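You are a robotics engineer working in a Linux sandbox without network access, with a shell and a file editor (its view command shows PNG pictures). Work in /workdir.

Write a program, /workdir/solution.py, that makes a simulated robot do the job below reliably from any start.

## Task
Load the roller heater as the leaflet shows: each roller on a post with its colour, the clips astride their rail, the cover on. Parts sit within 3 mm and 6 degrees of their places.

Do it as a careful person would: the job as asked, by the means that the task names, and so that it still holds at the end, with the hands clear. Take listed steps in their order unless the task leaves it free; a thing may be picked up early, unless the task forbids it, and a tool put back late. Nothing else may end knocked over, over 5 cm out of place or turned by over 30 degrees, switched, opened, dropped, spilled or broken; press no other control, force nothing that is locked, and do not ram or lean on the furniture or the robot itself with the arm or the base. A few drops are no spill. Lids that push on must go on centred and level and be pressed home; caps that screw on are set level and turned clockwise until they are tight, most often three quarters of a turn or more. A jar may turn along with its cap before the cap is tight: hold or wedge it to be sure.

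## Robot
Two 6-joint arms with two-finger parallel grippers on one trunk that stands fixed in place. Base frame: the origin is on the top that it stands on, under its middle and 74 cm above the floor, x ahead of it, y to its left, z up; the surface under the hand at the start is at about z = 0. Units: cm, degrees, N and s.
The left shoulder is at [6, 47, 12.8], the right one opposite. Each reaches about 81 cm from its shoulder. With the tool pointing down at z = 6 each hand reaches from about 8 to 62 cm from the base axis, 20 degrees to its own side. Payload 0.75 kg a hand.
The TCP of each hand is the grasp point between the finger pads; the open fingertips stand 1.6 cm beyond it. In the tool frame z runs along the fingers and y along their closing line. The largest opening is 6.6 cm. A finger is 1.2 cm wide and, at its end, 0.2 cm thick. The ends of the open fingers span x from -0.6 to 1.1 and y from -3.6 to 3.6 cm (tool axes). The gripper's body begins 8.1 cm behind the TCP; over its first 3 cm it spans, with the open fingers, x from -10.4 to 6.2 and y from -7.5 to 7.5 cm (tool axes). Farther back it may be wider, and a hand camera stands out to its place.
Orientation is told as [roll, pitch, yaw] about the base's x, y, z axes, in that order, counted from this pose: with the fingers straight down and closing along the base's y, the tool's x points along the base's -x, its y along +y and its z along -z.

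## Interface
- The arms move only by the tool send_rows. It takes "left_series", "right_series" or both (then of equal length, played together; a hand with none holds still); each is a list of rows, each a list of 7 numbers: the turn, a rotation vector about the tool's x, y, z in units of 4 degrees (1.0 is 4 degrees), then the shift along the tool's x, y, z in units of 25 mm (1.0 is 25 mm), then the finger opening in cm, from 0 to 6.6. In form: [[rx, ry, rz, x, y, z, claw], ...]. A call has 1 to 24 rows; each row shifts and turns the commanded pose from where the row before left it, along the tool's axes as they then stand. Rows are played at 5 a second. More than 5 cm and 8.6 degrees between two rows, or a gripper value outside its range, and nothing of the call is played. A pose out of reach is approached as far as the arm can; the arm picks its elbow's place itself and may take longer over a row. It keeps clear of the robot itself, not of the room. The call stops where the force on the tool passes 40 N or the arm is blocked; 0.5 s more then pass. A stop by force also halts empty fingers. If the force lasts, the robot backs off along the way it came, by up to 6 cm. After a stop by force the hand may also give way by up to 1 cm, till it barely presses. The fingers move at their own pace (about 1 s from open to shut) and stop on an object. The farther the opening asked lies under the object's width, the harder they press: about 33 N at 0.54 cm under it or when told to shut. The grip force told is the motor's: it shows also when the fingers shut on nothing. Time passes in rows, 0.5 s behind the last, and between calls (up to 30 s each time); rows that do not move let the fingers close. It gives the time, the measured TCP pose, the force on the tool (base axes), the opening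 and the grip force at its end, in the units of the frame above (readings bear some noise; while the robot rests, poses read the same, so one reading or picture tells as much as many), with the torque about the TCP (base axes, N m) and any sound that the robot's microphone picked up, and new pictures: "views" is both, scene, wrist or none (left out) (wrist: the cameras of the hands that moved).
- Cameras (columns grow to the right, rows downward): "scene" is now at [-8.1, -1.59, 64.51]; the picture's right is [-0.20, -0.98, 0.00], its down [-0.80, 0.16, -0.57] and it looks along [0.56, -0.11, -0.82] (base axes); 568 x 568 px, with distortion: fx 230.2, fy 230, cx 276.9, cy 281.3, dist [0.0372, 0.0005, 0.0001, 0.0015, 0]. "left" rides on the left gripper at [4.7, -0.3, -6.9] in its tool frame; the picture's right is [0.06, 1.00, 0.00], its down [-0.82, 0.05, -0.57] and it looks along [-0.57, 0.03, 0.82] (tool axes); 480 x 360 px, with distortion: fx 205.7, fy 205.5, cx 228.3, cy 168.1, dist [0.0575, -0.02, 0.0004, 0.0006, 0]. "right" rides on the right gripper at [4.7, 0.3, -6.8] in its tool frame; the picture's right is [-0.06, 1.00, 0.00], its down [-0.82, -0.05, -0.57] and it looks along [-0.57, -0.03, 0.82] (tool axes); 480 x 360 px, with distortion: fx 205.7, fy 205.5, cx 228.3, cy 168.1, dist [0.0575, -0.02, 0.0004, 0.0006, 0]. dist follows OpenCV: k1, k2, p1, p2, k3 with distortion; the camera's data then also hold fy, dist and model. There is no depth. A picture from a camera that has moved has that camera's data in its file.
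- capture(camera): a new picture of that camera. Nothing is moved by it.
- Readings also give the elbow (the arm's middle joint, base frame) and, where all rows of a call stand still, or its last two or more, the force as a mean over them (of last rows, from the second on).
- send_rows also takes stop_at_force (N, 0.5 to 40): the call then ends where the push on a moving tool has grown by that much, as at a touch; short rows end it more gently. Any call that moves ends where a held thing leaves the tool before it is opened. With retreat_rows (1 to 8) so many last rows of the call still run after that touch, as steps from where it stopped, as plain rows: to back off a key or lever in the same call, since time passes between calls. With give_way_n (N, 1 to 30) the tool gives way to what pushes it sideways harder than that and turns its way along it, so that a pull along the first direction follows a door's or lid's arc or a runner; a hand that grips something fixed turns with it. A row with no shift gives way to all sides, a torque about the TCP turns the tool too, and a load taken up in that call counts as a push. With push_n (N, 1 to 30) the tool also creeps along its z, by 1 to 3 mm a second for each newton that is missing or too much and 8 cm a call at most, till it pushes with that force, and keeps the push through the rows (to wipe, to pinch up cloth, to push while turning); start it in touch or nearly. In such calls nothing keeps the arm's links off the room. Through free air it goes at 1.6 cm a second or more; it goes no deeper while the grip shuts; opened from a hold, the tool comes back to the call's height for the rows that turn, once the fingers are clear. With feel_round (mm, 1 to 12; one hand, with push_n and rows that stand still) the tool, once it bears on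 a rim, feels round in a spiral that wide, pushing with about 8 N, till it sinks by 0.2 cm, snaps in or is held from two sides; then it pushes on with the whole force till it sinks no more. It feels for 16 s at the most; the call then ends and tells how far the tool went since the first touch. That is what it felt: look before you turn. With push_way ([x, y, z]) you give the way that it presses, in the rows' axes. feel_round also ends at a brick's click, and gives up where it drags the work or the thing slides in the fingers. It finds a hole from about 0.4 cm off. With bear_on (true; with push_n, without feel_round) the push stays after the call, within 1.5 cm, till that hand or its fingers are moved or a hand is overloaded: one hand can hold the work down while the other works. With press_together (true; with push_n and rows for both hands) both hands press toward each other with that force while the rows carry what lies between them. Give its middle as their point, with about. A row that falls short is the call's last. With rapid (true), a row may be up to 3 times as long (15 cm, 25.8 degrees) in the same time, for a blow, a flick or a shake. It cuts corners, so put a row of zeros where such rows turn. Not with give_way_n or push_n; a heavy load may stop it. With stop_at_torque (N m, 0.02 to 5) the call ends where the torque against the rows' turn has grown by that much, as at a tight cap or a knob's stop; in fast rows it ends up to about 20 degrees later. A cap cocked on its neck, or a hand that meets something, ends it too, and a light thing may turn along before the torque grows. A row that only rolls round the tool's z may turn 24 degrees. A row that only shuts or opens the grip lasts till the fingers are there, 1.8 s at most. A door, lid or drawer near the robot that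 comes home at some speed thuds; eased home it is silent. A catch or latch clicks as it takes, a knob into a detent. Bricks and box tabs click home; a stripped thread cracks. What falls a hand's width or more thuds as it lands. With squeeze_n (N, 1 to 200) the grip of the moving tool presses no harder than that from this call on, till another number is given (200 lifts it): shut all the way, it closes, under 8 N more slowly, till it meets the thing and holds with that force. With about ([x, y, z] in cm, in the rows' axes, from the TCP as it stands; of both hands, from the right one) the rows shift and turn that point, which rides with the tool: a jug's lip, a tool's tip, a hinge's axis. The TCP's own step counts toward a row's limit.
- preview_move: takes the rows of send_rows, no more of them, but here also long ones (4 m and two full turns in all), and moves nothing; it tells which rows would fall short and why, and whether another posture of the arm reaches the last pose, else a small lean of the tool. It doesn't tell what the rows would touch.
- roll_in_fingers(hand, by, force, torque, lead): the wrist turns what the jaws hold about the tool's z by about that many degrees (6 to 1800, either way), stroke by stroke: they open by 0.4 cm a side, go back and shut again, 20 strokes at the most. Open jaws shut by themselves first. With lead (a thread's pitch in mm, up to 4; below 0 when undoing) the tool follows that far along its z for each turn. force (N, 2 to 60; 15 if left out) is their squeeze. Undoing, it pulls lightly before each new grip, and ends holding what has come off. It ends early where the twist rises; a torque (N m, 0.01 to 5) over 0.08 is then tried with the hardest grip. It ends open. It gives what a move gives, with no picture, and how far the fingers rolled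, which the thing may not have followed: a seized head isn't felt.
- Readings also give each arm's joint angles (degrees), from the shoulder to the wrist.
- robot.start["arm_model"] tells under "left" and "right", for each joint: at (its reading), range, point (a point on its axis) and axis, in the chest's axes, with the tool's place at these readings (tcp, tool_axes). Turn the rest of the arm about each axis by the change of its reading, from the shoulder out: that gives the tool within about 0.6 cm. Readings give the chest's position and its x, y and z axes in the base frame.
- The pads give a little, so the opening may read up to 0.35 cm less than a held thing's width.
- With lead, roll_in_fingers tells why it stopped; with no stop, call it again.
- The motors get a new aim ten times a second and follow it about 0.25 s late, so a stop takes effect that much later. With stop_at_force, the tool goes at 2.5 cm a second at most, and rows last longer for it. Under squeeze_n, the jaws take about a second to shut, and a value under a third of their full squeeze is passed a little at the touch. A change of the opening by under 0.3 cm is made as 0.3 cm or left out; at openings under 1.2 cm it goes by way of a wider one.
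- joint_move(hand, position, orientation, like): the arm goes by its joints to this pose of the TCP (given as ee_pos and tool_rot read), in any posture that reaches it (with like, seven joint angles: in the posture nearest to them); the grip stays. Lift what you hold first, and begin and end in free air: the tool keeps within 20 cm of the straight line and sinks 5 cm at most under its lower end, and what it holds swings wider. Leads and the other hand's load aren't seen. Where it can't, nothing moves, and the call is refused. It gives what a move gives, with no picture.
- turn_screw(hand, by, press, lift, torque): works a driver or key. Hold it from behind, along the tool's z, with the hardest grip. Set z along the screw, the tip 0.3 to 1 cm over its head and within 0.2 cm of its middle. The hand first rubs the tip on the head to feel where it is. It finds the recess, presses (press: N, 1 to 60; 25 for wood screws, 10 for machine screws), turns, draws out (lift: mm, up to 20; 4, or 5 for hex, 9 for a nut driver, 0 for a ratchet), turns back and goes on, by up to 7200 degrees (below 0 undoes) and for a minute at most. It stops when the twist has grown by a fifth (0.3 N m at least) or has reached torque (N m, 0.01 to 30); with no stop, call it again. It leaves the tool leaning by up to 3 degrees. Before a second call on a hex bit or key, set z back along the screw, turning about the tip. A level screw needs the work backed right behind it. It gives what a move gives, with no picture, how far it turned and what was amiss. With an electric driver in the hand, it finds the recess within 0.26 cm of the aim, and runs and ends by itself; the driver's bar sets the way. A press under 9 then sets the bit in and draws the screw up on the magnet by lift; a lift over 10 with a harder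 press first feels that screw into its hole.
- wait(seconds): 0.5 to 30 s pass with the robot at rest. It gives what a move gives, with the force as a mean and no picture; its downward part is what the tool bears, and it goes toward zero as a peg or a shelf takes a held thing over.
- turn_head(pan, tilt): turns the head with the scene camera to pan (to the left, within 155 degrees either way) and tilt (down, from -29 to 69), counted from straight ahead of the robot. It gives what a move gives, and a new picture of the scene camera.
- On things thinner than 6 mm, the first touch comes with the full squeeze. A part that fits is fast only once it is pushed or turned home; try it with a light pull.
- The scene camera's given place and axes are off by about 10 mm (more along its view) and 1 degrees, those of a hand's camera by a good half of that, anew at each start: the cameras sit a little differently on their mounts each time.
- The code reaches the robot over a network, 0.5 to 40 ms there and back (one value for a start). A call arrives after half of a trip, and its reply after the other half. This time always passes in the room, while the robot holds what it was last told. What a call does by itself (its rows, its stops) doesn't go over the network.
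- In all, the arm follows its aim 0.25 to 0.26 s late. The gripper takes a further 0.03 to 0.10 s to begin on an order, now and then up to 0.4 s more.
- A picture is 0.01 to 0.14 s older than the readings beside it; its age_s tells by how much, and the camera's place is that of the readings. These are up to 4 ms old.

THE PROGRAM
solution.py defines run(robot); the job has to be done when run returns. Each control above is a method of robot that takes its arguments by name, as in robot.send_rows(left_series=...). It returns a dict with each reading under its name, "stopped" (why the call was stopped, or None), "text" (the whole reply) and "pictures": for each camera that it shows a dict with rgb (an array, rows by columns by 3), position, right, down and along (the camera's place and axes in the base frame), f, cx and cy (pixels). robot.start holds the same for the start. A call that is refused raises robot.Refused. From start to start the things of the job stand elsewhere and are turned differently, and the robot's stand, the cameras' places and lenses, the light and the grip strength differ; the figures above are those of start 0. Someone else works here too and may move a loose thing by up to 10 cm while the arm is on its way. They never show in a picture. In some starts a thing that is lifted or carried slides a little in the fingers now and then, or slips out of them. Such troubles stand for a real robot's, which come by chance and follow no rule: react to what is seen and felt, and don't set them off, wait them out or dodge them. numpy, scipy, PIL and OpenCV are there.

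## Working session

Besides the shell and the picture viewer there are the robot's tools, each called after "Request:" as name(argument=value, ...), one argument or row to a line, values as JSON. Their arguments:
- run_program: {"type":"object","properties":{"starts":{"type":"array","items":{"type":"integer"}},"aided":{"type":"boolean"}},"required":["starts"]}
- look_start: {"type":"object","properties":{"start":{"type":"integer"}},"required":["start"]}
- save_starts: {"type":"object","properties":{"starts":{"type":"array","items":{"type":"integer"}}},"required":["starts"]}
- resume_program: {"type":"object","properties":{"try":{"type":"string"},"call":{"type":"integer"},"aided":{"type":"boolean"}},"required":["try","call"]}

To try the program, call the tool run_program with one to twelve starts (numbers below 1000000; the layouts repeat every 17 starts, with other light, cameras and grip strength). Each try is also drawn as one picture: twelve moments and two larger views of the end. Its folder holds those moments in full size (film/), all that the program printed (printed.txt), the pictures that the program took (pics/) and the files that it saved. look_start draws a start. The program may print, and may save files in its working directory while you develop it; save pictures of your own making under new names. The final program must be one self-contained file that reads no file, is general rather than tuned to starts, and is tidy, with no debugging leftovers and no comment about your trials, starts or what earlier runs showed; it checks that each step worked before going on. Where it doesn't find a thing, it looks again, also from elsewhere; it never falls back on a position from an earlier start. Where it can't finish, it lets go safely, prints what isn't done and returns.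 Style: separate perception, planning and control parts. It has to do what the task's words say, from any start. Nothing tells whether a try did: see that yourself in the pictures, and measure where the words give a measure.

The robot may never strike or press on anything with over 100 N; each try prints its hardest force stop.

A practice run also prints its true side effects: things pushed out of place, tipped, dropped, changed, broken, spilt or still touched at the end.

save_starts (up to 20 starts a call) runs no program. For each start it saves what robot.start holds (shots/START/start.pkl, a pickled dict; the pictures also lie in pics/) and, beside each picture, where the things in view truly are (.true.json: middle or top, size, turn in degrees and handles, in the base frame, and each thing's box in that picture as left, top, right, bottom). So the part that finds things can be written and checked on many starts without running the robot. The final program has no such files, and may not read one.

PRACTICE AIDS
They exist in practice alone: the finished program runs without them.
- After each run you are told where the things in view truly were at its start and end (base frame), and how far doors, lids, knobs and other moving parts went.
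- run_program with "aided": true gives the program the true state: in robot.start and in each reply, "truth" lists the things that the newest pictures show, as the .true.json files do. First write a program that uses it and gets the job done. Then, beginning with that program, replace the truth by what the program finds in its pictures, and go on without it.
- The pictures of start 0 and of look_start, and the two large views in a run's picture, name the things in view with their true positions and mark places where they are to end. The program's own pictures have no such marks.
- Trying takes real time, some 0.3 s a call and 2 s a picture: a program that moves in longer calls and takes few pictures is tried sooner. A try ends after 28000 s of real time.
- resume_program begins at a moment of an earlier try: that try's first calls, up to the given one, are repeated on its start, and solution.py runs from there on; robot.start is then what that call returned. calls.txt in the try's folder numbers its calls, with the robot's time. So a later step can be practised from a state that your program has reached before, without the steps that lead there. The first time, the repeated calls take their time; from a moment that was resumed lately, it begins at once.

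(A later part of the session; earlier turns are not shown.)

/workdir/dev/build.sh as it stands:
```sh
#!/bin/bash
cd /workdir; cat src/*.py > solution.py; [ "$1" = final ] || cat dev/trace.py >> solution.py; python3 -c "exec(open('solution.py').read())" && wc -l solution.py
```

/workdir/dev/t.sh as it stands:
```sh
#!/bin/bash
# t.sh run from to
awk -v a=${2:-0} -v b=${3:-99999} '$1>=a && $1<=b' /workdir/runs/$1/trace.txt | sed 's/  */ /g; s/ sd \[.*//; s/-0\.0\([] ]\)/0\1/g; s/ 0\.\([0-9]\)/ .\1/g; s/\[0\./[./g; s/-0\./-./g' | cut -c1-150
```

```bash
cd /workdir && dev/t.sh 050_start149 588 750 | cut -c1-190
```

```text
 588 go r [25.92 -45.43 15.78] miss [.3 .4 .1] [-.18 .06 .00] b0.0 F [2 1 6] w 3.47
 589 find clip 141/165 s0.83 at [23.45 -42.83 .56] yaw 132.6 tilt .5 d [-.5 -.3 88.5][.13 .12 .06]
 589 SETBACK a clip has moved
 589 PRINT a clip has moved
 589 RECOVER
 590 SURVEY
 590 EXAMINE
 591 go r [21.86 -43.38 17.07] miss [-.4 .3 -.1] [-.16 -.02 -.07] b0.0 F [10 2 2] w 6.57
 593 go r [24.49 -48.10 17.02] miss [.2 .3 .1] [-.06 .09 -.02] b0.0 F [4 1 -1] w 6.57
 595 go r [23.79 -44.81 16.97] miss [-.6 .3 .2] [-.26 .14 .03] b0.0 F [9 2 6] w 6.57
 598 go r [24.03 -41.11 17.01] miss [.1 .1 -.2] [-.20 .05 -.01] b0.0 F [9 2 4] w 6.57
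 599 fallen clip 4 near [23.4 -42.8 1.8] ('[23.42 -42.87 2.01]', 'z', '[.03 -.05 1.00]', 'x', '[.71 -.71 -.05]')
 599 PLAN ('right', 'clip', '[23.4 -42.9 2.0]', 'grasp', 2, 'pitch 16', 'slot', 11, '[10.4 -1.5 5.0]', 'tilt 0', 'cost 2.7')
 599 PICK
 600 go r [21.21 -45.47 15.91] miss [.1 .8 .2] [-.20 .19 -.13] b0.0 F [8 1 4] w 3.47
 601 find clip 116/145 s0.76 at [23.47 -42.94 .20] yaw -45.5 tilt .1 d [-.1 0 -.6][.08 -.01 .13]
 602 go r [23.72 -43.03 15.99] miss [.1 .3 .1] [-.25 .09 -.08] b0.0 F [-9 1 -4] w 3.47
 603 go r [23.62 -43.10 11.18] miss [0 .8 -.2] [-.15 .16 -.23] b-.1 F [-2 2 6] w 3.47
 604 go r [23.44 -42.96 8.81] miss [.2 .3 .1] [.03 .03 -.02] b0.2 F [-1 -2 7] w 3.47
 605 go r [23.49 -42.95 7.71] miss [-.1 -.2 .1] [-.02 .02 .02] b0.6 F [-1 -2 8] w 3.47
 606 go r [23.50 -42.80 6.99] miss [.2 -.1 .0] [-.03 -.14 .02] b0.3 F [-1 -2 8] w 3.47
 607 go r [23.44 -42.81 6.28] miss [0 .1 0] [.03 -.12 .06] b0.1 F [-1 1 7] w 3.47
 608 find clip 115/143 s0.87 at [23.46 -43.02 .44] yaw -45.0 tilt .3 d [.1 -.2 .5][.05 -.06 .23]
 609 go r [23.44 -42.95 5.40] miss [.0 -.3 .1] [.01 -.07 .02] b0.1 F [-1 1 8] w 3.47
 610 go r [23.59 -43.00 4.74] miss [-.2 .0 -.1] [-.13 -.02 -.04] b-.1 F [-1 -2 7] w 3.47
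 611 go r [23.46 -42.88 4.36] miss [0 .1 .1] [-.00 -.13 -.12] b-.4 F [-1 -1 7] w 3.47
 612 fingers .0 -> 1.67
 613 go r [23.55 -43.02 13.67] miss [.1 .4 .2] [-.09 .01 -.16] b0.0 F [3 -1 -7] w 1.67
 613 PLAN ('right', 'clip', 'held', 'grasp', 0, 'pitch 16', 'slot', 11, '[10.4 -1.5 5.0]', 'tilt 0', 'cost 2.2')
 613 SEAT
 614 go r [25.30 7.67 13.80] miss [-.6 .2 .2] [.08 -.11 -.30] b0.0 F [-5 -23 -7] w 1.67
 615 held clip 63/76 s0.82 at [25.36 7.64 13.82] yaw -33.8 tilt 2.2 d [1.2 -1.3 -.6][.08 -.08 .01]
 615 fit heater 111/116 s0.00 at [33.33 .66 .01] yaw 146.8 tilt .1 d [-.1 0 -.2][-.03 -.05 .01]
 615 AIM foot in seat [-.09 -.09 8.80] sidestep [.00 -.07 .00]
 616 go r [25.50 7.80 11.36] miss [-.3 0 .1] [-.01 -.13 -.29] b0.0 L[-.01 -.68 .06] F [7 24 5] w 1.67
 617 go r [25.50 7.70 9.96] miss [-.3 .1 -.3] [-.02 -.03 .00] b0.2 L[-.04 .46 -.33] F [1 5 5] w 1.67
 618 go r [25.59 7.81 9.23] miss [-.3 .1 -.2] [-.11 -.13 .03] b0.4 L[-.09 -.13 -.33] F [-6 -23 -5] w 1.67
 619 go r [25.54 7.55 8.42] miss [.4 -.1 .3] [-.05 .13 .11] b0.3 L[-.05 -.22 .19] F [-3 -14 -2] w 1.67
 620 held clip 67/82 s0.91 at [25.53 7.52 8.41] yaw -33.4 tilt .6 d [-.8 0 .1][.00 -.02 .00]
 620 fit heater 55/57 s0.00 at [33.26 .64 .08] yaw 146.9 tilt .1 d [.0 .1 .1][.05 .05 .08]
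 620 AIM foot in seat [.18 -.03 3.35] sidestep [.00 -.07 .00]
 621 go r [25.47 7.57 8.38] miss [.2 .2 .0] [-.07 .07 .03] b0.1 L[.00 .01 .05] F [-3 -10 0] w 1.67
 622 go r [25.46 7.59 8.30] miss [.2 .2 .0] [-.07 .05 .08] b0.1 L[.02 .06 .08] F [-3 -16 -3] w 1.67
 623 go r [25.41 7.79 8.29] miss [-.4 .1 .1] [-.02 -.15 .02] b0.1 L[.02 .11 .10] F [-3 -11 -2] w 1.67
 624 go r [25.41 7.82 8.60] miss [-.4 .1 .0] [-.01 -.18 -.31] b0.1 L[.02 -.57 .03] F [-6 -21 -6] w 1.67
 625 go r [25.41 7.65 8.73] miss [-.1 .1 .0] [-.01 -.00 -.13] b-.1 L[.01 -.05 .05] F [7 24 4] w 1.67
 626 go r [25.34 7.62 8.53] miss [-.3 .0 .1] [.05 .02 -.15] b0.1 L[.03 .56 .10] F [0 3 6] w 1.67
 627 go r [25.37 7.60 8.00] miss [.1 0 .0] [.02 .04 .17] b0.3 L[.00 .39 .02] F [-7 -21 -6] w 1.67
 628 go r [25.34 7.64 7.67] miss [0 .0 .0] [.06 .01 -.01] b0.4 L[.06 .16 .11] F [-4 -16 -2] w 1.67
 629 go r [25.33 7.73 7.28] miss [-.1 -.2 .1] [.07 -.09 .04] b0.4 L[-.01 -.11 .06] F [-4 -12 -0] w 1.67
 630 go r [25.37 7.63 7.23] miss [.2 -.2 .1] [.02 .02 .05] b0.3 L[-.05 -.33 .04] F [-5 -15 -3] w 1.67
 631 go r [25.42 7.63 7.14] miss [0 .0 -.1] [-.03 .01 -.13] b0.3 L[-.02 -.14 -.14] F [1 4 5] w 1.67
 632 go r [25.47 7.65 6.91] miss [0 .2 -.1] [-.08 -.00 .10] b0.3 L[-.02 .21 -.15] F [3 11 10] w 1.67
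 633 go r [25.49 7.66 6.90] miss [-.1 .1 .2] [-.09 -.02 -.23] b0.3 L[-.06 -.26 .14] F [-7 -22 -2] w 1.67
 634 go r [25.48 7.73 6.87] miss [-.3 .1 .0] [-.08 -.08 -.22] b0.3 P1.5 L[-.03 -.26 -.02] F [4 14 14] w 1.67
 635 go r [25.48 7.74 6.85] miss [-.4 .2 .0] [-.09 -.10 -.24] b0.3 P2.9 L[-.02 -.12 .02] F [5 15 16] w 1.67
 636 go r [25.49 7.75 6.85] miss [-.6 .2 .1] [-.09 -.10 -.25] b0.3 P4.5 L[-.03 .30 .13] F [8 22 16] w 1.67
 637 go r [25.50 7.72 6.85] miss [-.3 .3 -.1] [-.10 -.07 -.25] b0.3 P6.1 L[-.02 -.04 -.15] F [-2 -12 3] w 1.67
 638 go r [25.48 7.72 6.86] miss [-.3 .1 -.1] [-.08 -.07 -.25] b0.3 P7.7 L[-.05 -.18 -.13] F [3 1 12] w 1.67
 639 go r [25.48 7.71 6.86] miss [-.3 .1 .5] [-.08 -.07 -.25] b0.3 P9.3 L[-.04 -.21 .47] F [3 5 13] w 1.67
 640 go r [25.43 7.63 6.75] miss [-.1 .1 -.2] [-.04 .01 -.14] b0.3 P10.9 L[-.02 .01 -.18] F [7 18 19] w 1.67
 641 go r [25.41 7.62 6.71] miss [-.1 .1 -.1] [-.02 .03 -.21] b0.3 P11.8 L[-.01 -.06 -.08] F [6 14 18] w 1.67
 642 go r [25.38 7.54 6.51] miss [.1 0 .0] [.01 .10 -.05] b0.3 P13.2 L[-.02 .20 .03] F [6 14 19] w 1.67
 643 go r [25.37 7.54 6.50] miss [.0 0 .0] [.02 .10 -.14] b0.3 P13.5 L[-.01 .23 .04] F [-2 -9 12] w 1.67
 644 go r [25.37 7.54 6.40] miss [.2 -.1 .0] [.02 .10 -.04] b0.3 P14.5 L[-.04 -.00 -.02] F [-4 -16 12] w 1.67
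 644 pressed to 26 N, left .04 miss [.02 .10] push 15 max 15
 645 go r [25.35 7.55 6.33] miss [.1 -.1 .0] [.05 .10 -.18] b0.3 P14.7 L[-.02 -.09 -.01] F [-2 -8 16] w 1.67
 646 go r [25.39 7.58 6.08] miss [.2 -.1 .1] [.00 .07 -.00] b0.3 P15.9 L[-.03 -.16 .03] F [3 5 21] w 1.67
 647 go r [25.36 7.51 5.60] miss [.2 -.1 .1] [.04 .13 .24] b0.3 P15.9 L[-.03 .50 .10] F [5 14 23] w 1.67
 648 go r [25.39 7.59 5.51] miss [.1 .1 -.1] [.01 .06 -.16] b0.3 P14.4 L[.01 -.02 -.14] F [-5 -18 14] w 1.64
 649 go r [25.39 7.61 5.48] miss [.1 .0 -.2] [.00 .03 -.22] b0.3 P15.4 L[-.00 -.30 -.18] F [-4 -17 15] w 1.64
 650 go r [25.42 7.65 5.47] miss [0 .2 .3] [-.02 -.01 -.24] b0.3 P16.9 L[.09 -.28 .40] F [5 14 28] w 1.64
 651 go r [25.41 7.66 5.46] miss [0 .2 -.1] [-.02 -.01 -.24] b0.3 P18.5 L[.07 -.18 -.04] F [7 20 30] w 1.64
 651 pressed to 26 N, left .38 miss [-.02 -.01] push 20 max 20
 651 pressed to 26 N, left 1.30 miss [-.02 -.01] push 20 max 20
 652 go r [25.68 7.98 9.72] miss [-.1 -.1 0] [-.04 .01 .01] b0.2 F [0 -1 -0] w 1.64
 653 fingers 2.34 -> 2.36
 654 go r [25.77 8.19 14.42] miss [-.2 .0 -.2] [-.09 -.07 .08] b0.3 F [-8 -24 -7] w 2.36
 654 CHECK_SEATED
 655 fit heater 90/91 s0.00 at [33.31 .64 .08] yaw 147.0 tilt .1 d [-.1 .0 .1][-.05 -.03 .08]
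 655 fit clip 79/88 s0.92 at [25.27 7.34 5.86] yaw -33.1 tilt 6.1 d [-6.2 .7 -.1][.01 -.25 .78]
 655 SEEN 11 [-6.2 .7 -.1][.01 -.25 .78] eye [.0 -.4 .9]
 656 go r [35.50 5.54 15.77] miss [-.2 .5 .2] [.08 .21 -.27] b0.0 F [14 23 6] w 6.6
 657 fit heater 54/55 s0.00 at [33.26 .56 -.01] yaw 147.1 tilt .0 d [0 .0 .2][-.05 .06 -.01]
 657 fit clip 101/116 s0.87 at [25.29 7.35 5.60] yaw -34.7 tilt 6.5 d [-6.1 2.2 -1.7][.02 -.13 .61]
 657 SEEN 11 [-6.1 2.2 -1.7][.02 -.13 .61] eye [.7 -.1 .7]
 657 SITS 11 [-7.0 1.1 -.4][-.02 -.16 .54] n 2 felt .5
 658 go r [25.50 7.53 14.93] miss [-.4 .0 -.3] [-.07 .10 -.10] b0.0 F [7 24 4] w 2.36
 659 go r [25.57 7.98 12.76] miss [-1.0 .4 -.1] [-.15 -.35 -.63] b0.0 F [3 4 5] w 2.36
 660 go r [25.39 7.64 11.16] miss [-.1 .1 .0] [.03 -.01 -.02] b0.0 F [2 6 5] w 2.36
 661 go r [25.38 7.62 10.53] miss [-.2 .0 0] [.04 .01 -.10] b0.2 F [2 4 4] w 2.36
 662 go r [25.37 7.63 9.90] miss [-.2 .1 .1] [.05 -.00 -.07] b0.4 F [1 4 5] w 2.36
 663 go r [25.40 7.62 9.10] miss [.2 -.1 .1] [.03 .01 .22] b0.6 F [0 3 5] w 2.36
 664 fingers .0 -> 1.83
 665 go r [25.12 7.45 5.69] miss [.3 -.1 -.2] [.26 .18 .54] b0.4 F [-7 -23 -5] w 1.67
 666 go r [25.22 7.65 5.75] miss [.5 -.4 .1] [.16 -.01 .67] b0.4 P0.0 F [-9 -24 -6] w 1.67
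 667 go r [25.22 7.67 5.89] miss [-.1 -.2 0] [.16 -.03 .74] b0.4 P0.0 F [-10 -25 -5] w 1.67
 668 go r [25.16 7.58 6.01] miss [.0 -.1 -.1] [.22 .06 .82] b0.4 P0.0 F [-8 -21 -9] w 1.67
 669 go r [25.32 7.69 6.18] miss [.2 -.1 .0] [.05 -.05 .85] b0.4 P0.0 F [-8 -23 -8] w 1.67
 670 go r [25.33 7.68 6.33] miss [-.1 0 -.1] [.05 -.04 .89] b0.4 P0.0 F [-8 -22 -10] w 1.67
 671 go r [25.40 7.72 6.48] miss [.4 -.3 -.1] [-.03 -.08 .94] b0.4 P0.0 F [-9 -23 -11] w 1.67
 672 go r [25.29 7.54 6.58] miss [.0 0 .1] [.08 .10 1.04] b0.4 P0.0 F [-9 -22 -11] w 1.67
 673 go r [25.52 7.65 6.92] miss [-.1 .2 -.2] [-.14 -.01 .91] b0.4 P0.0 F [-9 -22 -12] w 1.67
 674 go r [25.62 7.66 7.14] miss [.3 -.1 .0] [-.24 -.02 .89] b0.4 P0.0 F [-8 -22 -12] w 1.67
 675 go r [25.44 7.52 7.43] miss [.0 .3 .2] [-.06 .12 .80] b0.4 P0.0 F [-7 -23 -12] w 1.67
 676 go r [25.38 7.55 7.33] miss [.2 .1 .5] [.00 .08 1.10] b0.4 P0.0 F [-7 -24 -12] w 1.67
 677 STOPPED stopped in row 13 (right hand): the force on the tool passed its limit at 40 N (the readings are from after the stop); the commanded pose
 677 SETBACK the right arm stopped short: stopped in row 13 (right hand): the force on the tool passed its limit at 40 N (the readings are from after 
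 677 PRINT the right arm stopped short: stopped in row 13 (right hand): the force on the tool passed its limit at 40 N (the readings are from after th
 677 RECOVER
 678 fingers .0 -> 1.67
 679 fingers 2.37 -> 2.36
 680 go r [25.49 8.32 16.30] miss [-2.0 .7 .2] [-.38 -.31 -1.80] b0.0 F [-4 -16 -4] w 2.36
 681 CHECK_SEATED
 682 fit heater 78/81 s0.00 at [32.84 .77 -.01] yaw 147.4 tilt .2 d [.0 -.2 .5][.42 .12 -.01]
 682 fit clip 75/79 s0.87 at [24.99 7.73 6.37] yaw -32.7 tilt .9 d [-.8 .0 -.1][.01 .13 1.34]
 682 SEEN 11 [-.8 .0 -.1][.01 .13 1.34] eye [.0 -.4 .9]
 683 go r [35.52 5.69 15.76] miss [-.5 .5 .6] [.06 .06 -.26] b0.0 F [2 4 6] w 6.57
 684 fit heater 57/59 s0.00 at [32.86 .60 .05] yaw 147.8 tilt .1 d [.1 -.1 .9][.31 .26 .05]
 684 fit clip 91/117 s0.88 at [24.99 7.75 6.16] yaw -33.6 tilt 3.7 d [.1 3.6 -1.3][-.08 .34 1.09]
 684 SEEN 11 [.1 3.6 -1.3][-.08 .34 1.09] eye [.7 -.1 .7]
 684 SITS 11 [-1.0 1.3 .0][-.04 .28 1.04] n 2 felt None
 685 go r [25.34 7.87 15.67] miss [-.6 .1 0] [.19 -.03 -.33] b0.0 F [6 19 2] w 2.33
 686 go r [25.40 7.95 13.00] miss [-.6 .3 -.1] [.14 -.11 -.26] b0.0 F [1 6 6] w 2.33
 687 go r [25.59 7.86 11.73] miss [-.5 .2 .1] [-.05 -.02 -.19] b0.4 F [1 4 5] w 2.33
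 688 go r [25.62 7.93 11.35] miss [-.4 .0 .1] [-.08 -.09 -.38] b0.8 F [-1 1 8] w 2.33
 689 go r [25.44 8.06 11.18] miss [-.7 .0 -.1] [.09 -.22 -.53] b0.9 F [-2 -4 9] w 2.36
 690 go r [24.86 8.39 10.87] miss [-1.2 -.3 -.6] [.67 -.54 -.39] b1.0 F [-1 17 15] w 2.45
 690 lowered 1.0258069547085054 miss [.67 -.54 -1.03]
 690 SETBACK the fingers did not get down to the clip
 690 PRINT the fingers did not get down to the clip
 690 RECOVER
 691 go r [25.85 8.08 13.49] miss [.6 -.1 -.1] [-.13 .05 1.01] b1.0 F [-6 -21 -8] w 2.33
 692 go r [25.88 8.22 14.85] miss [-.2 .1 -.1] [-.15 -.09 -.35] b0.6 F [-7 -24 -8] w 2.33
 693 CHECK_SEATED
 694 fit heater 87/90 s0.00 at [32.86 .81 -.02] yaw 147.2 tilt .3 d [.0 -.3 .3][.42 .08 -.02]
 694 fit clip 52/83 s0.71 at [24.79 7.85 6.30] yaw -32.1 tilt 2.8 d [-.1 -3.1 .6][-.23 .06 1.27]
 694 SEEN 11 [-.1 -3.1 .6][-.23 .06 1.27] eye [.0 -.4 .9]
 695 go r [35.74 5.69 16.34] miss [-.6 .7 .3] [-.17 .06 -.84] b0.0 F [7 11 5] w 6.54
 696 fit heater 53/58 s0.00 at [32.83 .73 -.01] yaw 147.1 tilt .2 d [-.1 -.2 .2][.41 .16 -.01]
 696 fit clip 133/160 s0.85 at [25.06 7.72 6.18] yaw -33.3 tilt 4.9 d [1.3 -4.9 -.3][.06 .15 1.15]
 696 SEEN 11 [1.3 -4.9 -.3][.06 .15 1.15] eye [.7 -.1 .7]
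 696 SITS 11 [.8 -4.0 .2][-.21 .19 .97] n 2 felt None
 697 go r [25.20 8.11 15.30] miss [-.7 .2 -.3] [-.04 -.21 -.03] b0.0 F [7 25 4] w 2.39
 698 go r [25.05 8.12 12.98] miss [-.6 .3 .4] [.11 -.22 -.45] b0.1 F [6 23 3] w 2.39
 699 go r [25.16 7.86 11.35] miss [-.1 .0 -.1] [.00 .03 .14] b0.0 F [2 8 5] w 2.39
 700 go r [25.22 7.85 10.72] miss [0 -.2 0] [-.06 .05 -.08] b0.2 F [-1 -5 2] w 2.39
 701 go r [25.25 7.97 10.14] miss [0 -.2 -.1] [-.09 -.07 -.12] b0.2 F [0 2 5] w 2.39
 702 go r [25.26 7.95 9.91] miss [-.2 .3 .1] [-.10 -.05 -.14] b0.1 F [6 21 6] w 2.39
 703 fingers .0 -> .15
 703 SETBACK the fingers missed the clip
 703 PRINT the fingers missed the clip
 703 RECOVER
 704 fingers .85 -> .96
 705 go r [25.32 8.11 14.42] miss [.1 .1 .1] [.03 .08 .08] b0.0 F [-4 -16 -5] w .93
 706 CHECK_SEATED
 707 go r [24.08 6.06 16.28] miss [-.3 .0 .0] [.11 -.28 .02] b0.0 F [6 22 4] w 2.33
 708 fit heater 109/118 s0.00 at [32.87 .76 .01] yaw 147.6 tilt .2 d [0 -.2 .7][.39 .11 .01]
 708 fit clip 73/83 s0.92 at [24.92 7.68 6.31] yaw -30.7 tilt 2.0 d [.5 -2.2 1.7][-.04 .09 1.26]
 708 SEEN 11 [.5 -2.2 1.7][-.04 .09 1.26] eye [.0 -.5 .9]
 709 go r [35.69 5.80 15.89] miss [-.6 .8 .4] [-.12 -.05 -.39] b0.0 F [-3 -5 2] w 6.6
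 710 fit heater 50/57 s0.00 at [32.87 .68 .02] yaw 147.4 tilt .2 d [-.1 -.2 .5][.34 .18 .02]
 710 fit clip 129/155 s0.90 at [25.08 7.69 6.12] yaw -32.3 tilt 2.9 d [1.1 2.5 .3][.05 .22 1.07]
 710 SEEN 11 [1.1 2.5 .3][.05 .22 1.07] eye [.7 -.1 .7]
 710 SITS 11 [-.1 -.7 1.9][-.08 .23 .90] n 2 felt None
 711 go r [25.31 7.92 15.53] miss [-.6 .2 -.2] [.09 -.08 -.32] b0.0 F [7 25 4] w 2.36
 712 go r [25.20 7.98 12.94] miss [-.7 .3 .3] [.20 -.15 -.34] b0.0 F [2 6 6] w 2.36
 713 go r [25.25 7.98 11.56] miss [-.2 .1 -.1] [.15 -.14 -.13] b0.4 F [0 4 6] w 2.36
 714 go r [25.17 8.14 11.00] miss [-.6 -.1 -.2] [.23 -.30 -.18] b0.4 F [0 9 9] w 2.39
 715 go r [25.10 8.13 10.92] miss [-1.0 -.1 -.2] [.30 -.29 -.62] b0.3 F [-1 10 14] w 2.39
 715 lowered 1.215561684374432 miss [.30 -.29 -1.22]
 715 SETBACK the fingers did not get down to the clip
 715 PRINT the fingers did not get down to the clip
 715 RECOVER
 716 go r [26.03 7.98 14.04] miss [0 .0 .2] [-.44 .15 .46] b0.3 F [-6 -21 -7] w 2.36
 717 CHECK_SEATED
 718 fit heater 84/86 s0.00 at [32.85 .81 -.03] yaw 147.2 tilt .3 d [.0 -.3 .3][.43 .08 -.03]
 718 fit clip 80/85 s0.95 at [25.02 7.79 5.90] yaw -32.6 tilt 2.0 d [-.1 -2.3 .1][.00 .13 .89]
 718 SEEN 11 [-.1 -2.3 .1][.00 .13 .89] eye [.1 -.4 .9]
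 719 go r [35.58 5.81 15.76] miss [-.3 .5 .2] [-.00 -.06 -.26] b0.0 F [3 5 6] w 6.54
 720 fit heater 53/57 s0.00 at [32.87 .61 .05] yaw 147.6 tilt .2 d [.1 -.1 .7][.30 .24 .05]
 720 fit clip 138/149 s0.90 at [25.10 7.72 6.01] yaw -33.3 tilt 3.0 d [.9 2.7 -.9][.01 .33 .94]
 720 SEEN 11 [.9 2.7 -.9][.01 .33 .94] eye [.7 -.1 .7]
 720 SITS 11 [-.3 -.4 .5][-.08 .26 .74] n 2 felt None
 721 go r [25.42 7.89 15.37] miss [-.3 .1 -.4] [.01 -.03 -.34] b0.0 F [7 26 3] w 2.39
 722 go r [25.37 7.77 12.37] miss [-.1 0 .3] [.06 .08 .07] b0.1 F [6 20 3] w 2.39
 723 go r [25.39 7.88 11.54] miss [-.5 .2 .0] [.04 -.03 -.45] b0.1 F [1 5 6] w 2.39
 724 go r [25.35 7.93 11.08] miss [-.4 .0 0] [.08 -.07 -.36] b0.6 F [-1 -5 6] w 2.42
 725 go r [25.18 8.13 10.97] miss [-.9 .0 -.3] [.25 -.28 -.59] b0.8 F [1 11 18] w 2.42
 725 lowered 1.42947593788009 miss [.25 -.28 -1.43]
 725 SETBACK the fingers did not get down to the clip
 725 PRINT the fingers did not get down to the clip
 725 RECOVER
 726 go r [25.65 8.09 14.00] miss [.4 -.1 -.1] [-.03 .06 .50] b0.8 F [-7 -23 -7] w 2.39
 727 go r [25.71 8.17 14.05] miss [.1 .1 -.1] [-.09 -.03 .45] b0.5 F [2 8 -0] w 2.39
 728 CHECK_SEATED
 729 fit heater 86/91 s0.00 at [32.86 .79 .01] yaw 147.5 tilt .2 d [0 -.2 .6][.41 .10 .01]
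 729 fit clip 82/89 s0.94 at [25.03 7.78 5.96] yaw -31.9 tilt 3.6 d [-.7 -3.8 .6][.01 .19 .91]
 729 SEEN 11 [-.7 -3.8 .6][.01 .19 .91] eye [.0 -.4 .9]
 730 go r [35.58 5.70 14.56] miss [.5 -.2 .3] [-.01 .05 .94] b0.0 F [6 11 0] w 6.6
 731 fit heater 50/59 s0.00 at [32.85 .68 .00] yaw 147.4 tilt .1 d [0 -.1 .5][.36 .19 .00]
 731 fit clip 101/134 s0.89 at [25.13 7.64 5.94] yaw -33.1 tilt 3.2 d [-.1 -3.3 -.4][.14 .20 .91]
 731 SEEN 11 [-.1 -3.3 -.4][.14 .20 .91] eye [.8 -.1 .6]
 731 SITS 11 [-.7 -3.7 .4][.01 .21 .82] n 2 felt None
 732 go r [25.37 7.97 15.39] miss [-.5 .1 -.3] [.03 -.13 -.28] b0.0 F [7 20 2] w 2.36
 733 go r [25.33 7.85 12.86] miss [-.2 .1 .3] [.07 -.01 -.37] b0.0 F [7 25 3] w 2.36
 734 go r [25.24 7.96 11.56] miss [-.2 .0 -.1] [.16 -.12 -.21] b0.0 F [-2 -7 1] w 2.36
 735 go r [25.20 8.00 10.98] miss [-.5 -.1 -.2] [.20 -.17 -.22] b0 F [1 9 9] w 2.36
 736 go r [25.19 8.00 10.96] miss [-.8 0 -.2] [.21 -.17 -.68] b0.2 F [2 12 16] w 2.36
 736 lowered 1.3439197911768161 miss [.21 -.17 -1.34]
 736 SETBACK the fingers did not get down to the clip
 736 PRINT the fingers did not get down to the clip
 736 RECOVER
 737 go r [25.86 8.25 14.50] miss [-.6 .1 .0] [-.28 -.12 -.00] b0.2 F [-6 -22 -8] w 2.36
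 738 CHECK_SEATED
 739 fit heater 89/90 s0.00 at [32.87 .80 -.03] yaw 147.3 tilt .3 d [.0 -.3 .4][.41 .08 -.03]
 739 fit clip 74/79 s0.94 at [25.04 7.79 5.85] yaw -33.6 tilt 3.6 d [-1.0 -3.8 -.9][.01 .15 .83]
 739 SEEN 11 [-1.0 -3.8 -.9][.01 .15 .83] eye [.0 -.4 .9]
 740 go r [35.57 5.85 15.40] miss [-.1 .1 .5] [.00 -.10 .10] b0.0 F [4 7 6] w 6.54
 741 fit heater 39/61 s0.00 at [32.89 .93 -.15] yaw 146.0 tilt .2 d [-.1 -.2 -.9][.47 -.04 -.15]
 741 fit clip 155/181 s0.88 at [25.11 7.67 5.85] yaw -34.4 tilt 3.8 d [-.6 -4.0 -.4][.17 -.25 .97]
 741 SEEN 11 [-.6 -4.0 -.4][.17 -.25 .97] eye [.7 -.1 .7]
 741 SITS 11 [-.4 -3.7 -.8][.06 -.09 .99] n 2 felt None
 742 go r [25.21 7.66 15.56] miss [-.6 .1 -.1] [.07 -.11 -.27] b0.0 F [7 25 4] w 2.36
 743 go r [25.20 7.62 12.95] miss [-.5 .1 -.1] [.07 -.07 -.29] b0.0 F [3 12 5] w 2.36
 744 go r [25.31 7.64 11.75] miss [-.4 .4 -.2] [-.04 -.09 -.27] b0.2 F [1 3 5] w 2.36
 745 go r [25.31 7.63 11.04] miss [-.4 .2 .3] [-.04 -.08 -.09] b0.4 F [-4 -8 3] w 2.36
 746 go r [25.21 7.71 11.00] miss [-.4 .1 .1] [.06 -.15 -.66] b0.5 F [2 10 19] w 2.33
 746 lowered 1.2111655259428051 miss [.06 -.15 -1.21]
 746 SETBACK the fingers did not get down to the clip
 746 PRINT the fingers did not get down to the clip
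 746 RECOVER
 747 go r [25.53 7.93 14.27] miss [0 -.2 0] [-.07 -.09 .23] b0.5 F [-6 -24 -7] w 2.36
 748 PARK
 750 go r [24.02 -44.95 26.19] miss [.0 .6 -.2] [-.02 -.05 -.19] b0.0 F [9 2 5] w 2.36
 750 PRINT not done: 3 x clip not in place
 750 PRINT not done: 1 x cover not in place
 750 PRINT not done: a clip is 1.0 cm high and tilted by 4 degrees
 750 END t 975.7 cpu 81
```

```bash
cd /workdir && dev/t.sh 050_start152 1005 1040 | cut -c1-170; echo ......; dev/t.sh 050_start152 1098 1124 | cut -c1-170
```

```text
1005 go r [14.04 -5.74 4.22] miss [0 -.1 .2] [.02 -.05 .07] b0.2 F [1 3 4] w 3.4
1006 go r [14.05 -5.77 3.67] miss [.4 -.1 -.2] [.02 -.03 .03] b0.0 F [-0 1 5] w 3.4
1007 fingers .0 -> 1.6
1008 go r [14.23 -5.77 13.59] miss [0 .3 .5] [-.16 -.02 -.09] b0.0 F [1 -1 -9] w 1.6
1008 PLAN ('right', 'clip', 'held', 'grasp', 0, 'pitch 8', 'slot', 10, '[10.4 -4.5 5.0]', 'tilt 0', 'cost 2.6')
1008 SEAT
1009 go r [24.53 -19.81 13.73] miss [-.6 .2 -.3] [-.13 -.24 -.23] b0.0 F [5 11 3] w 1.6
1010 held clip 45/52 s0.92 at [24.51 -19.82 13.83] yaw -96.3 tilt 1.5 d [1.0 .5 -.2][-.03 -.08 .10]
1010 fit heater 142/155 s0.00 at [29.85 -10.24 .02] yaw -96.3 tilt .1 d [.1 -.1 -.3][.07 -.10 .02]
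1010 AIM foot in seat [-.28 .29 8.80] sidestep [.00 -.04 .00]
1011 go r [24.28 -19.92 11.20] miss [-.3 .2 -.2] [-.09 -.15 -.12] b0.0 L[.02 -.19 -.17] F [5 11 2] w 1.6
1012 go r [24.24 -20.05 9.83] miss [-.1 .1 .4] [-.04 -.02 .07] b0.0 L[.02 .10 .50] F [-0 -2 1] w 1.6
1013 go r [24.25 -20.08 9.22] miss [-.2 .2 -.1] [-.05 .01 -.09] b-.1 L[-.01 .11 -.03] F [-2 -4 2] w 1.6
1014 go r [24.19 -20.05 8.49] miss [-.1 .1 -.2] [.00 -.02 .02] b0.2 L[.02 .11 -.13] F [-6 -7 -1] w 1.6
1015 held clip 58/69 s0.92 at [24.16 -20.04 8.58] yaw -96.0 tilt 2.4 d [-.3 -.7 .2][.02 -.03 .09]
1015 fit heater 95/107 s0.00 at [29.82 -10.23 .02] yaw -96.4 tilt .0 d [.0 0 -.1][-.01 -.03 .02]
1015 AIM foot in seat [-.02 -.00 3.56] sidestep [.00 -.04 .00]
1016 go r [24.10 -20.07 8.01] miss [.3 -.4 .1] [.05 .01 .21] b0.2 L[-.03 -.08 -.04] F [-4 -6 -2] w 1.6
1017 go r [24.12 -20.07 7.71] miss [-.1 -.1 .1] [.03 .01 -.04] b-.1 L[-.05 .01 -.06] F [0 -0 4] w 1.6
1018 go r [24.18 -20.02 7.41] miss [-.3 .1 .1] [-.02 -.04 -.06] b0 L[-.05 .14 .05] F [2 2 6] w 1.6
1019 go r [24.15 -20.08 6.96] miss [.1 -.1 .1] [.01 .02 .10] b0.1 L[-.04 .08 .09] F [-3 -8 -3] w 1.6
1020 go r [24.17 -19.97 6.97] miss [-.2 .0 -.2] [-.02 -.09 -.26] b0.1 L[-.00 -.33 -.31] F [-9 -11 1] w 1.6
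1021 go r [24.14 -20.00 6.91] miss [-.1 .2 -.3] [.02 -.06 -.19] b0.1 P4.3 L[.16 -.07 -.11] F [3 7 19] w 1.6
1022 go r [24.14 -20.06 6.84] miss [-.3 .2 .1] [.02 -.00 -.18] b0.1 P7.3 L[.02 .12 .11] F [1 3 16] w 1.6
1023 go r [24.13 -20.06 6.79] miss [-.4 .1 .2] [.02 -.00 -.20] b0.1 P10.3 L[-.03 .13 .12] F [-3 -1 15] w 1.6
1024 go r [24.14 -20.05 6.76] miss [-.1 .2 .0] [.01 -.01 -.22] b0.1 P13.6 L[.13 -.13 .21] F [-6 -10 12] w 1.6
1025 go r [24.13 -20.04 6.72] miss [-.3 -.2 -.1] [.03 -.02 -.21] b0.1 P17.2 L[-.15 -.12 -.39] F [-1 2 22] w 1.6
1026 go r [24.10 -20.10 6.43] miss [-.1 .0 0] [.05 .04 .03] b0.1 P20.6 L[.04 .24 .04] F [3 5 21] w 1.6
1026 pressed to 26 N, left .12 miss [.05 .04] push 20 max 21
1027 go r [24.04 -20.08 6.01] miss [.2 -.1 .1] [.12 .02 .17] b0.1 P20.0 L[.13 .16 .22] F [-4 -6 15] w 1.6
1028 go r [24.06 -20.06 5.78] miss [.1 -.1 .1] [.10 -.00 -.01] b0.1 P17.1 L[.09 -.03 .11] F [-7 -7 15] w 1.6
1029 go r [24.09 -20.04 5.58] miss [.0 0 .0] [.07 -.03 -.05] b0.1 P17.4 L[.13 -.04 .14] F [-4 -5 18] w 1.6
1030 go r [24.07 -20.04 5.36] miss [.1 -.1 -.1] [.08 -.02 -.03] b0.1 P18.2 L[.09 -.07 -.09] F [-5 -4 20] w 1.6
1031 go r [24.07 -20.05 5.34] miss [-.1 0 .1] [.08 -.01 -.16] b0.1 P18.8 L[.09 -.05 .12] F [-2 0 24] w 1.6
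1032 go r [24.09 -20.05 5.27] miss [-.1 0 .1] [.06 -.01 -.09] b0.1 P21.4 L[.06 -.00 .11] F [-1 3 27] w 1.6
1032 pressed to 26 N, left .09 miss [.06 -.01] push 23 max 23
1033 go r [24.09 -20.07 5.23] miss [-.2 .1 .2] [.06 .01 -.21] b0.1 P22.8 L[.04 .07 .21] F [-2 2 37] w 1.6
1033 pressed to 26 N, left .97 miss [.06 .01] push 26 max 26
1034 go r [24.56 -20.00 9.28] miss [-.1 .1 .2] [-.01 .00 .00] b0.1 F [2 2 9] w 1.6
1035 fingers 2.3 -> 2.04
1036 go r [24.54 -19.81 14.61] miss [-.5 .3 .4] [-.10 -.23 -.11] b0.0 F [1 -1 -8] w 2.28
1036 CHECK_SEATED
1037 fit heater 143/155 s0.00 at [29.87 -10.24 -.01] yaw -96.4 tilt .1 d [.1 0 -.1][.01 .06 -.01]
1037 fit clip 83/90 s0.81 at [24.12 -20.08 5.64] yaw -96.6 tilt .9 d [-.4 -.8 -.2][.03 -.11 .65]
1037 SEEN 10 [-.4 -.8 -.2][.03 -.11 .65] eye [-.1 -.3 1.0]
1038 go r [29.68 -30.23 15.64] miss [0 .5 .1] [-.13 -.20 -.14] b0.0 F [8 7 3] w 6.6
1039 fit heater 75/83 s0.00 at [29.84 -10.30 -.06] yaw -96.3 tilt .1 d [.1 -.1 .1][.07 .03 -.06]
1039 fit clip 147/177 s0.91 at [24.20 -20.35 5.19] yaw -96.4 tilt 2.1 d [-.7 -1.9 -.1][.21 .00 .25]
1039 SEEN 10 [-.7 -1.9 -.1][.21 .00 .25] eye [.6 .1 .8]
1039 SITS 10 [-.5 -1.3 -.3][.09 .01 .15] n 2 felt .16
1040 go r [24.39 -20.03 14.55] miss [-.5 .2 .1] [-.17 -.09 -.10] b0.0 F [-5 -10 -3] w 2.32
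......
1098 go r [24.12 -20.20 7.62] miss [.3 .0 0] [.07 .08 .01] b0.0 L[.17 -.00 .17] F [2 2 1] w 1.6
1099 go r [24.16 -19.98 7.62] miss [-.2 .1 0] [.04 -.13 .00] b0.0 L[.19 -.02 .22] F [3 7 2] w 1.6
1100 go r [24.14 -20.16 7.58] miss [0 -.2 -.1] [.06 .04 .03] b0.0 L[-.12 .11 -.30] F [1 5 0] w 1.6
1101 go r [24.24 -20.20 7.25] miss [.0 .1 .1] [-.05 .09 -.02] b0.1 L[-.10 .09 .06] F [-0 -5 2] w 1.6
1102 go r [24.27 -20.15 7.15] miss [.2 .0 .1] [-.08 .04 .10] b0.2 L[-.06 -.05 .07] F [-4 -10 -3] w 1.6
1103 go r [24.27 -20.13 7.17] miss [.0 .1 .1] [-.08 .01 -.02] b0 L[-.06 -.05 .04] F [-1 -4 -0] w 1.6
1104 go r [24.25 -20.01 7.10] miss [-.3 .1 -.2] [-.05 -.10 -.12] b0 L[-.03 -.07 -.27] F [-2 -3 5] w 1.6
1105 go r [24.23 -20.08 6.88] miss [.0 .1 -.2] [-.04 -.04 -.03] b0.1 L[.07 -.08 -.11] F [0 -1 4] w 1.6
1106 go r [24.22 -20.07 6.84] miss [-.2 .2 -.1] [-.02 -.04 -.21] b0.1 P0.5 L[.03 -.06 -.09] F [0 3 13] w 1.6
1107 go r [24.20 -20.07 6.84] miss [-.4 .1 .2] [-.01 -.04 -.24] b0.1 P3.9 L[-.03 -.02 .09] F [2 4 16] w 1.6
1108 go r [24.17 -20.10 6.75] miss [-.3 .1 .1] [.03 -.01 -.16] b0.1 P7.9 L[.02 .09 .09] F [1 3 18] w 1.6
1109 go r [24.17 -20.13 6.72] miss [-.3 .2 .1] [.03 .01 -.22] b0.1 P10.5 L[.02 .09 .12] F [-4 -5 17] w 1.6
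1110 go r [24.17 -20.13 6.71] miss [-.3 .2 .1] [.03 .01 -.24] b0.1 P14.0 L[.02 .11 .12] F [-2 -4 19] w 1.6
1111 go r [24.17 -20.12 6.29] miss [.4 -.2 .1] [.03 .01 .16] b0.1 P17.9 L[.02 -.18 .13] F [-5 -8 14] w 1.6
1111 pressed to 26 N, left -.04 miss [.03 .01] push 15 max 18
1112 go r [24.14 -20.10 6.20] miss [-.2 .0 .1] [.05 -.01 -.16] b0.1 P15.3 L[.06 .01 .08] F [1 1 23] w 1.6
1113 go r [24.14 -20.15 5.92] miss [0 0 -.1] [.05 .04 .04] b0.1 P17.9 L[.02 .17 -.06] F [-1 1 19] w 1.6
1114 go r [24.13 -20.12 5.60] miss [.0 -.1 -.1] [.07 .01 .07] b0.1 P17.3 L[.04 .08 -.07] F [-7 -7 16] w 1.6
1115 go r [24.14 -20.13 5.49] miss [-.3 0 0] [.05 .01 -.14] b0.1 P16.2 L[-.06 .17 -.18] F [-8 -11 22] w 1.6
1116 go r [24.14 -20.13 5.47] miss [-.4 .1 .4] [.06 .01 -.23] b0.1 P18.6 L[-.05 .14 .23] F [-7 -12 22] w 1.6
1117 go r [24.14 -20.13 5.44] miss [-.4 -.1 .4] [.05 .02 -.22] b0.1 P22.4 L[-.10 .07 .15] F [-8 -12 26] w 1.6
1117 pressed to 26 N, left .26 miss [.05 .02] push 26 max 26
1117 pressed to 26 N, left 1.18 miss [.05 .02] push 26 max 26
1118 go r [24.40 -20.01 9.53] miss [.1 0 .0] [-.01 .01 -.01] b0.1 F [-3 -3 1] w 1.6
1119 fingers 2.3 -> 2.04
1120 go r [24.27 -20.05 14.57] miss [-.2 .0 0] [.04 -.01 -.07] b0 F [-0 -1 -8] w 2.28
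1120 CHECK_SEATED
1121 fit heater 141/145 s0.00 at [29.84 -10.30 .01] yaw -96.5 tilt .1 d [.1 .0 0][.01 .03 .01]
1121 fit clip 76/88 s0.86 at [24.16 -20.12 5.76] yaw -96.5 tilt 1.2 d [.2 -1.2 0][.01 -.01 .77]
1121 SEEN 10 [.2 -1.2 0][.01 -.01 .77] eye [-.1 -.3 1.0]
1122 go r [29.73 -30.29 15.77] miss [-.3 .6 .2] [-.21 -.18 -.27] b0.0 F [9 7 4] w 6.6
1123 fit heater 78/85 s0.00 at [29.85 -10.35 -.07] yaw -96.5 tilt .2 d [.1 -.1 0][.06 .04 -.07]
1123 fit clip 148/169 s0.91 at [24.25 -20.37 5.39] yaw -96.0 tilt 3.6 d [.1 -3.5 .5][.20 .08 .44]
1123 SEEN 10 [.1 -3.5 .5][.20 .08 .44] eye [.6 .1 .8]
1123 SITS 10 [.4 -2.1 -.1][.08 .10 .38] n 2 felt .38
1124 go r [24.37 -20.11 14.82] miss [-.5 .1 .0] [-.12 -.01 -.14] b0.0 F [-4 -10 -4] w 2.36
```

```bash
cd /workdir && cat dev/raw.py | head -30; cat dev/mkresume.py; cat tmp/st.py; cat dev/force.py
```

```text
"""raw.py run scale call...: the raw pictures of these calls, turned upright; optional crop via env CROP=x0,y0,x1,y1"""
import sys,os; sys.path.insert(0,'/workdir/dev')
import replay, numpy as np, cv2
from mont import mont
run=sys.argv[1]; s=float(sys.argv[2]); ks=list(map(int,sys.argv[3:])); st,C=replay.calls(run); ims=[]
for k in ks:
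    for c,p in replay.withpics(run,k,C[k-1][2])['pictures'].items():
        im=p['rgb'] if c=='scene' else p['rgb'][::-1,::-1]
        if os.environ.get('CROP'): a=list(map(int,os.environ['CROP'].split(','))); im=im[a[1]:a[3],a[0]:a[2]]
        ims.append(cv2.resize((255*(im/255)**.8).astype(np.uint8),None,fx=s,fy=s,interpolation=cv2.INTER_CUBIC))
mont(ims,max(1,min(len(ims),1950//ims[0].shape[1])),'/workdir/tmp/a.png',ks)
"""mkresume.py run call [python to edit st]: build a solution.py that carries the job's state at the last step boundary up to that call"""
import sys,os,pickle,base64,zlib,copy; sys.path.insert(0,'/workdir/dev')
import replay, numpy as np
run,upto=sys.argv[1],int(sys.argv[2]); f=f'/workdir/tmp/state2_{run}_{upto}.pkl'
if not os.path.exists(f):
    S={}
    def patch(G):
        def snap(job,*a):
            sc=getattr(job,'scout',job)
            if getattr(job,'unchecked',None): return
            t=job.table; K=G['KINDS']; st=dict(k=len(G['_CALLS']),heater=t.heater,loaded=t.loaded,bare=t.bare,out=sc.out,loose=[(K.index(p.kind),p.place,p.doubt) for p in t.loose],
                hold=t.hold and (K.index(t.hold.kind),t.hold.hand,tuple(t.hold.grasp),t.hold.origin),lost=getattr(t,'lost',None) and (K.index(t.lost[0]),t.lost[1]))
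            for h,a in sc.arms.items():
                st[h]={k:getattr(a,k) for k in('command','goal','heading','opening')}; st[h+'m']={k:v for k,v in vars(a.model).items()}
            S['s']=copy.deepcopy(st)
        G['_wrap'](G['Job'],'advance',before=snap)
    replay.replay(run,upto,patch); pickle.dump(S['s'],open(f,'wb'))
st=pickle.load(open(f,'rb')); os.system('/workdir/dev/build.sh')
if len(sys.argv)>3: exec(sys.argv[3])
open('/workdir/solution.py','a').write('_STATE = %r\n'%base64.b64encode(zlib.compress(pickle.dumps(st))).decode()); print('resume at call',st['k'],'loaded',sorted(st['loaded']))
import sys; sys.path.insert(0,'/workdir/dev')
from load import *
def state(run,upto):
    st=pickle.load(open(f'/workdir/tmp/state2_{run}_{upto}.pkl','rb'))
    t=Table(); t.heater,t.loaded,t.bare=st['heater'],st['loaded'],st['bare']
    t.loose=[Part(KINDS[k],p,d) for k,p,d in st['loose']]
    if st['hold']: k,h,g,o=st['hold']; t.hold=Hold(KINDS[k],h,Grasp(*g),o)
    M={}
    for h in HANDS: M[h]=HandModel.__new__(HandModel); M[h].__dict__.update(st[h+'m'])
    return st,t,Planner(M,t)
_FORCED = set()
_merged = merged
def merged(kind, sightings, felt):
    sits = _merged(kind, sightings, felt)
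    if kind is CLIP and _SLOT not in _FORCED:
        _FORCED.add(_SLOT); _log('FORCED'); sits = shifted(sits, max(0.25 - sits[2, 3], 0) * Z)
    return sits
```

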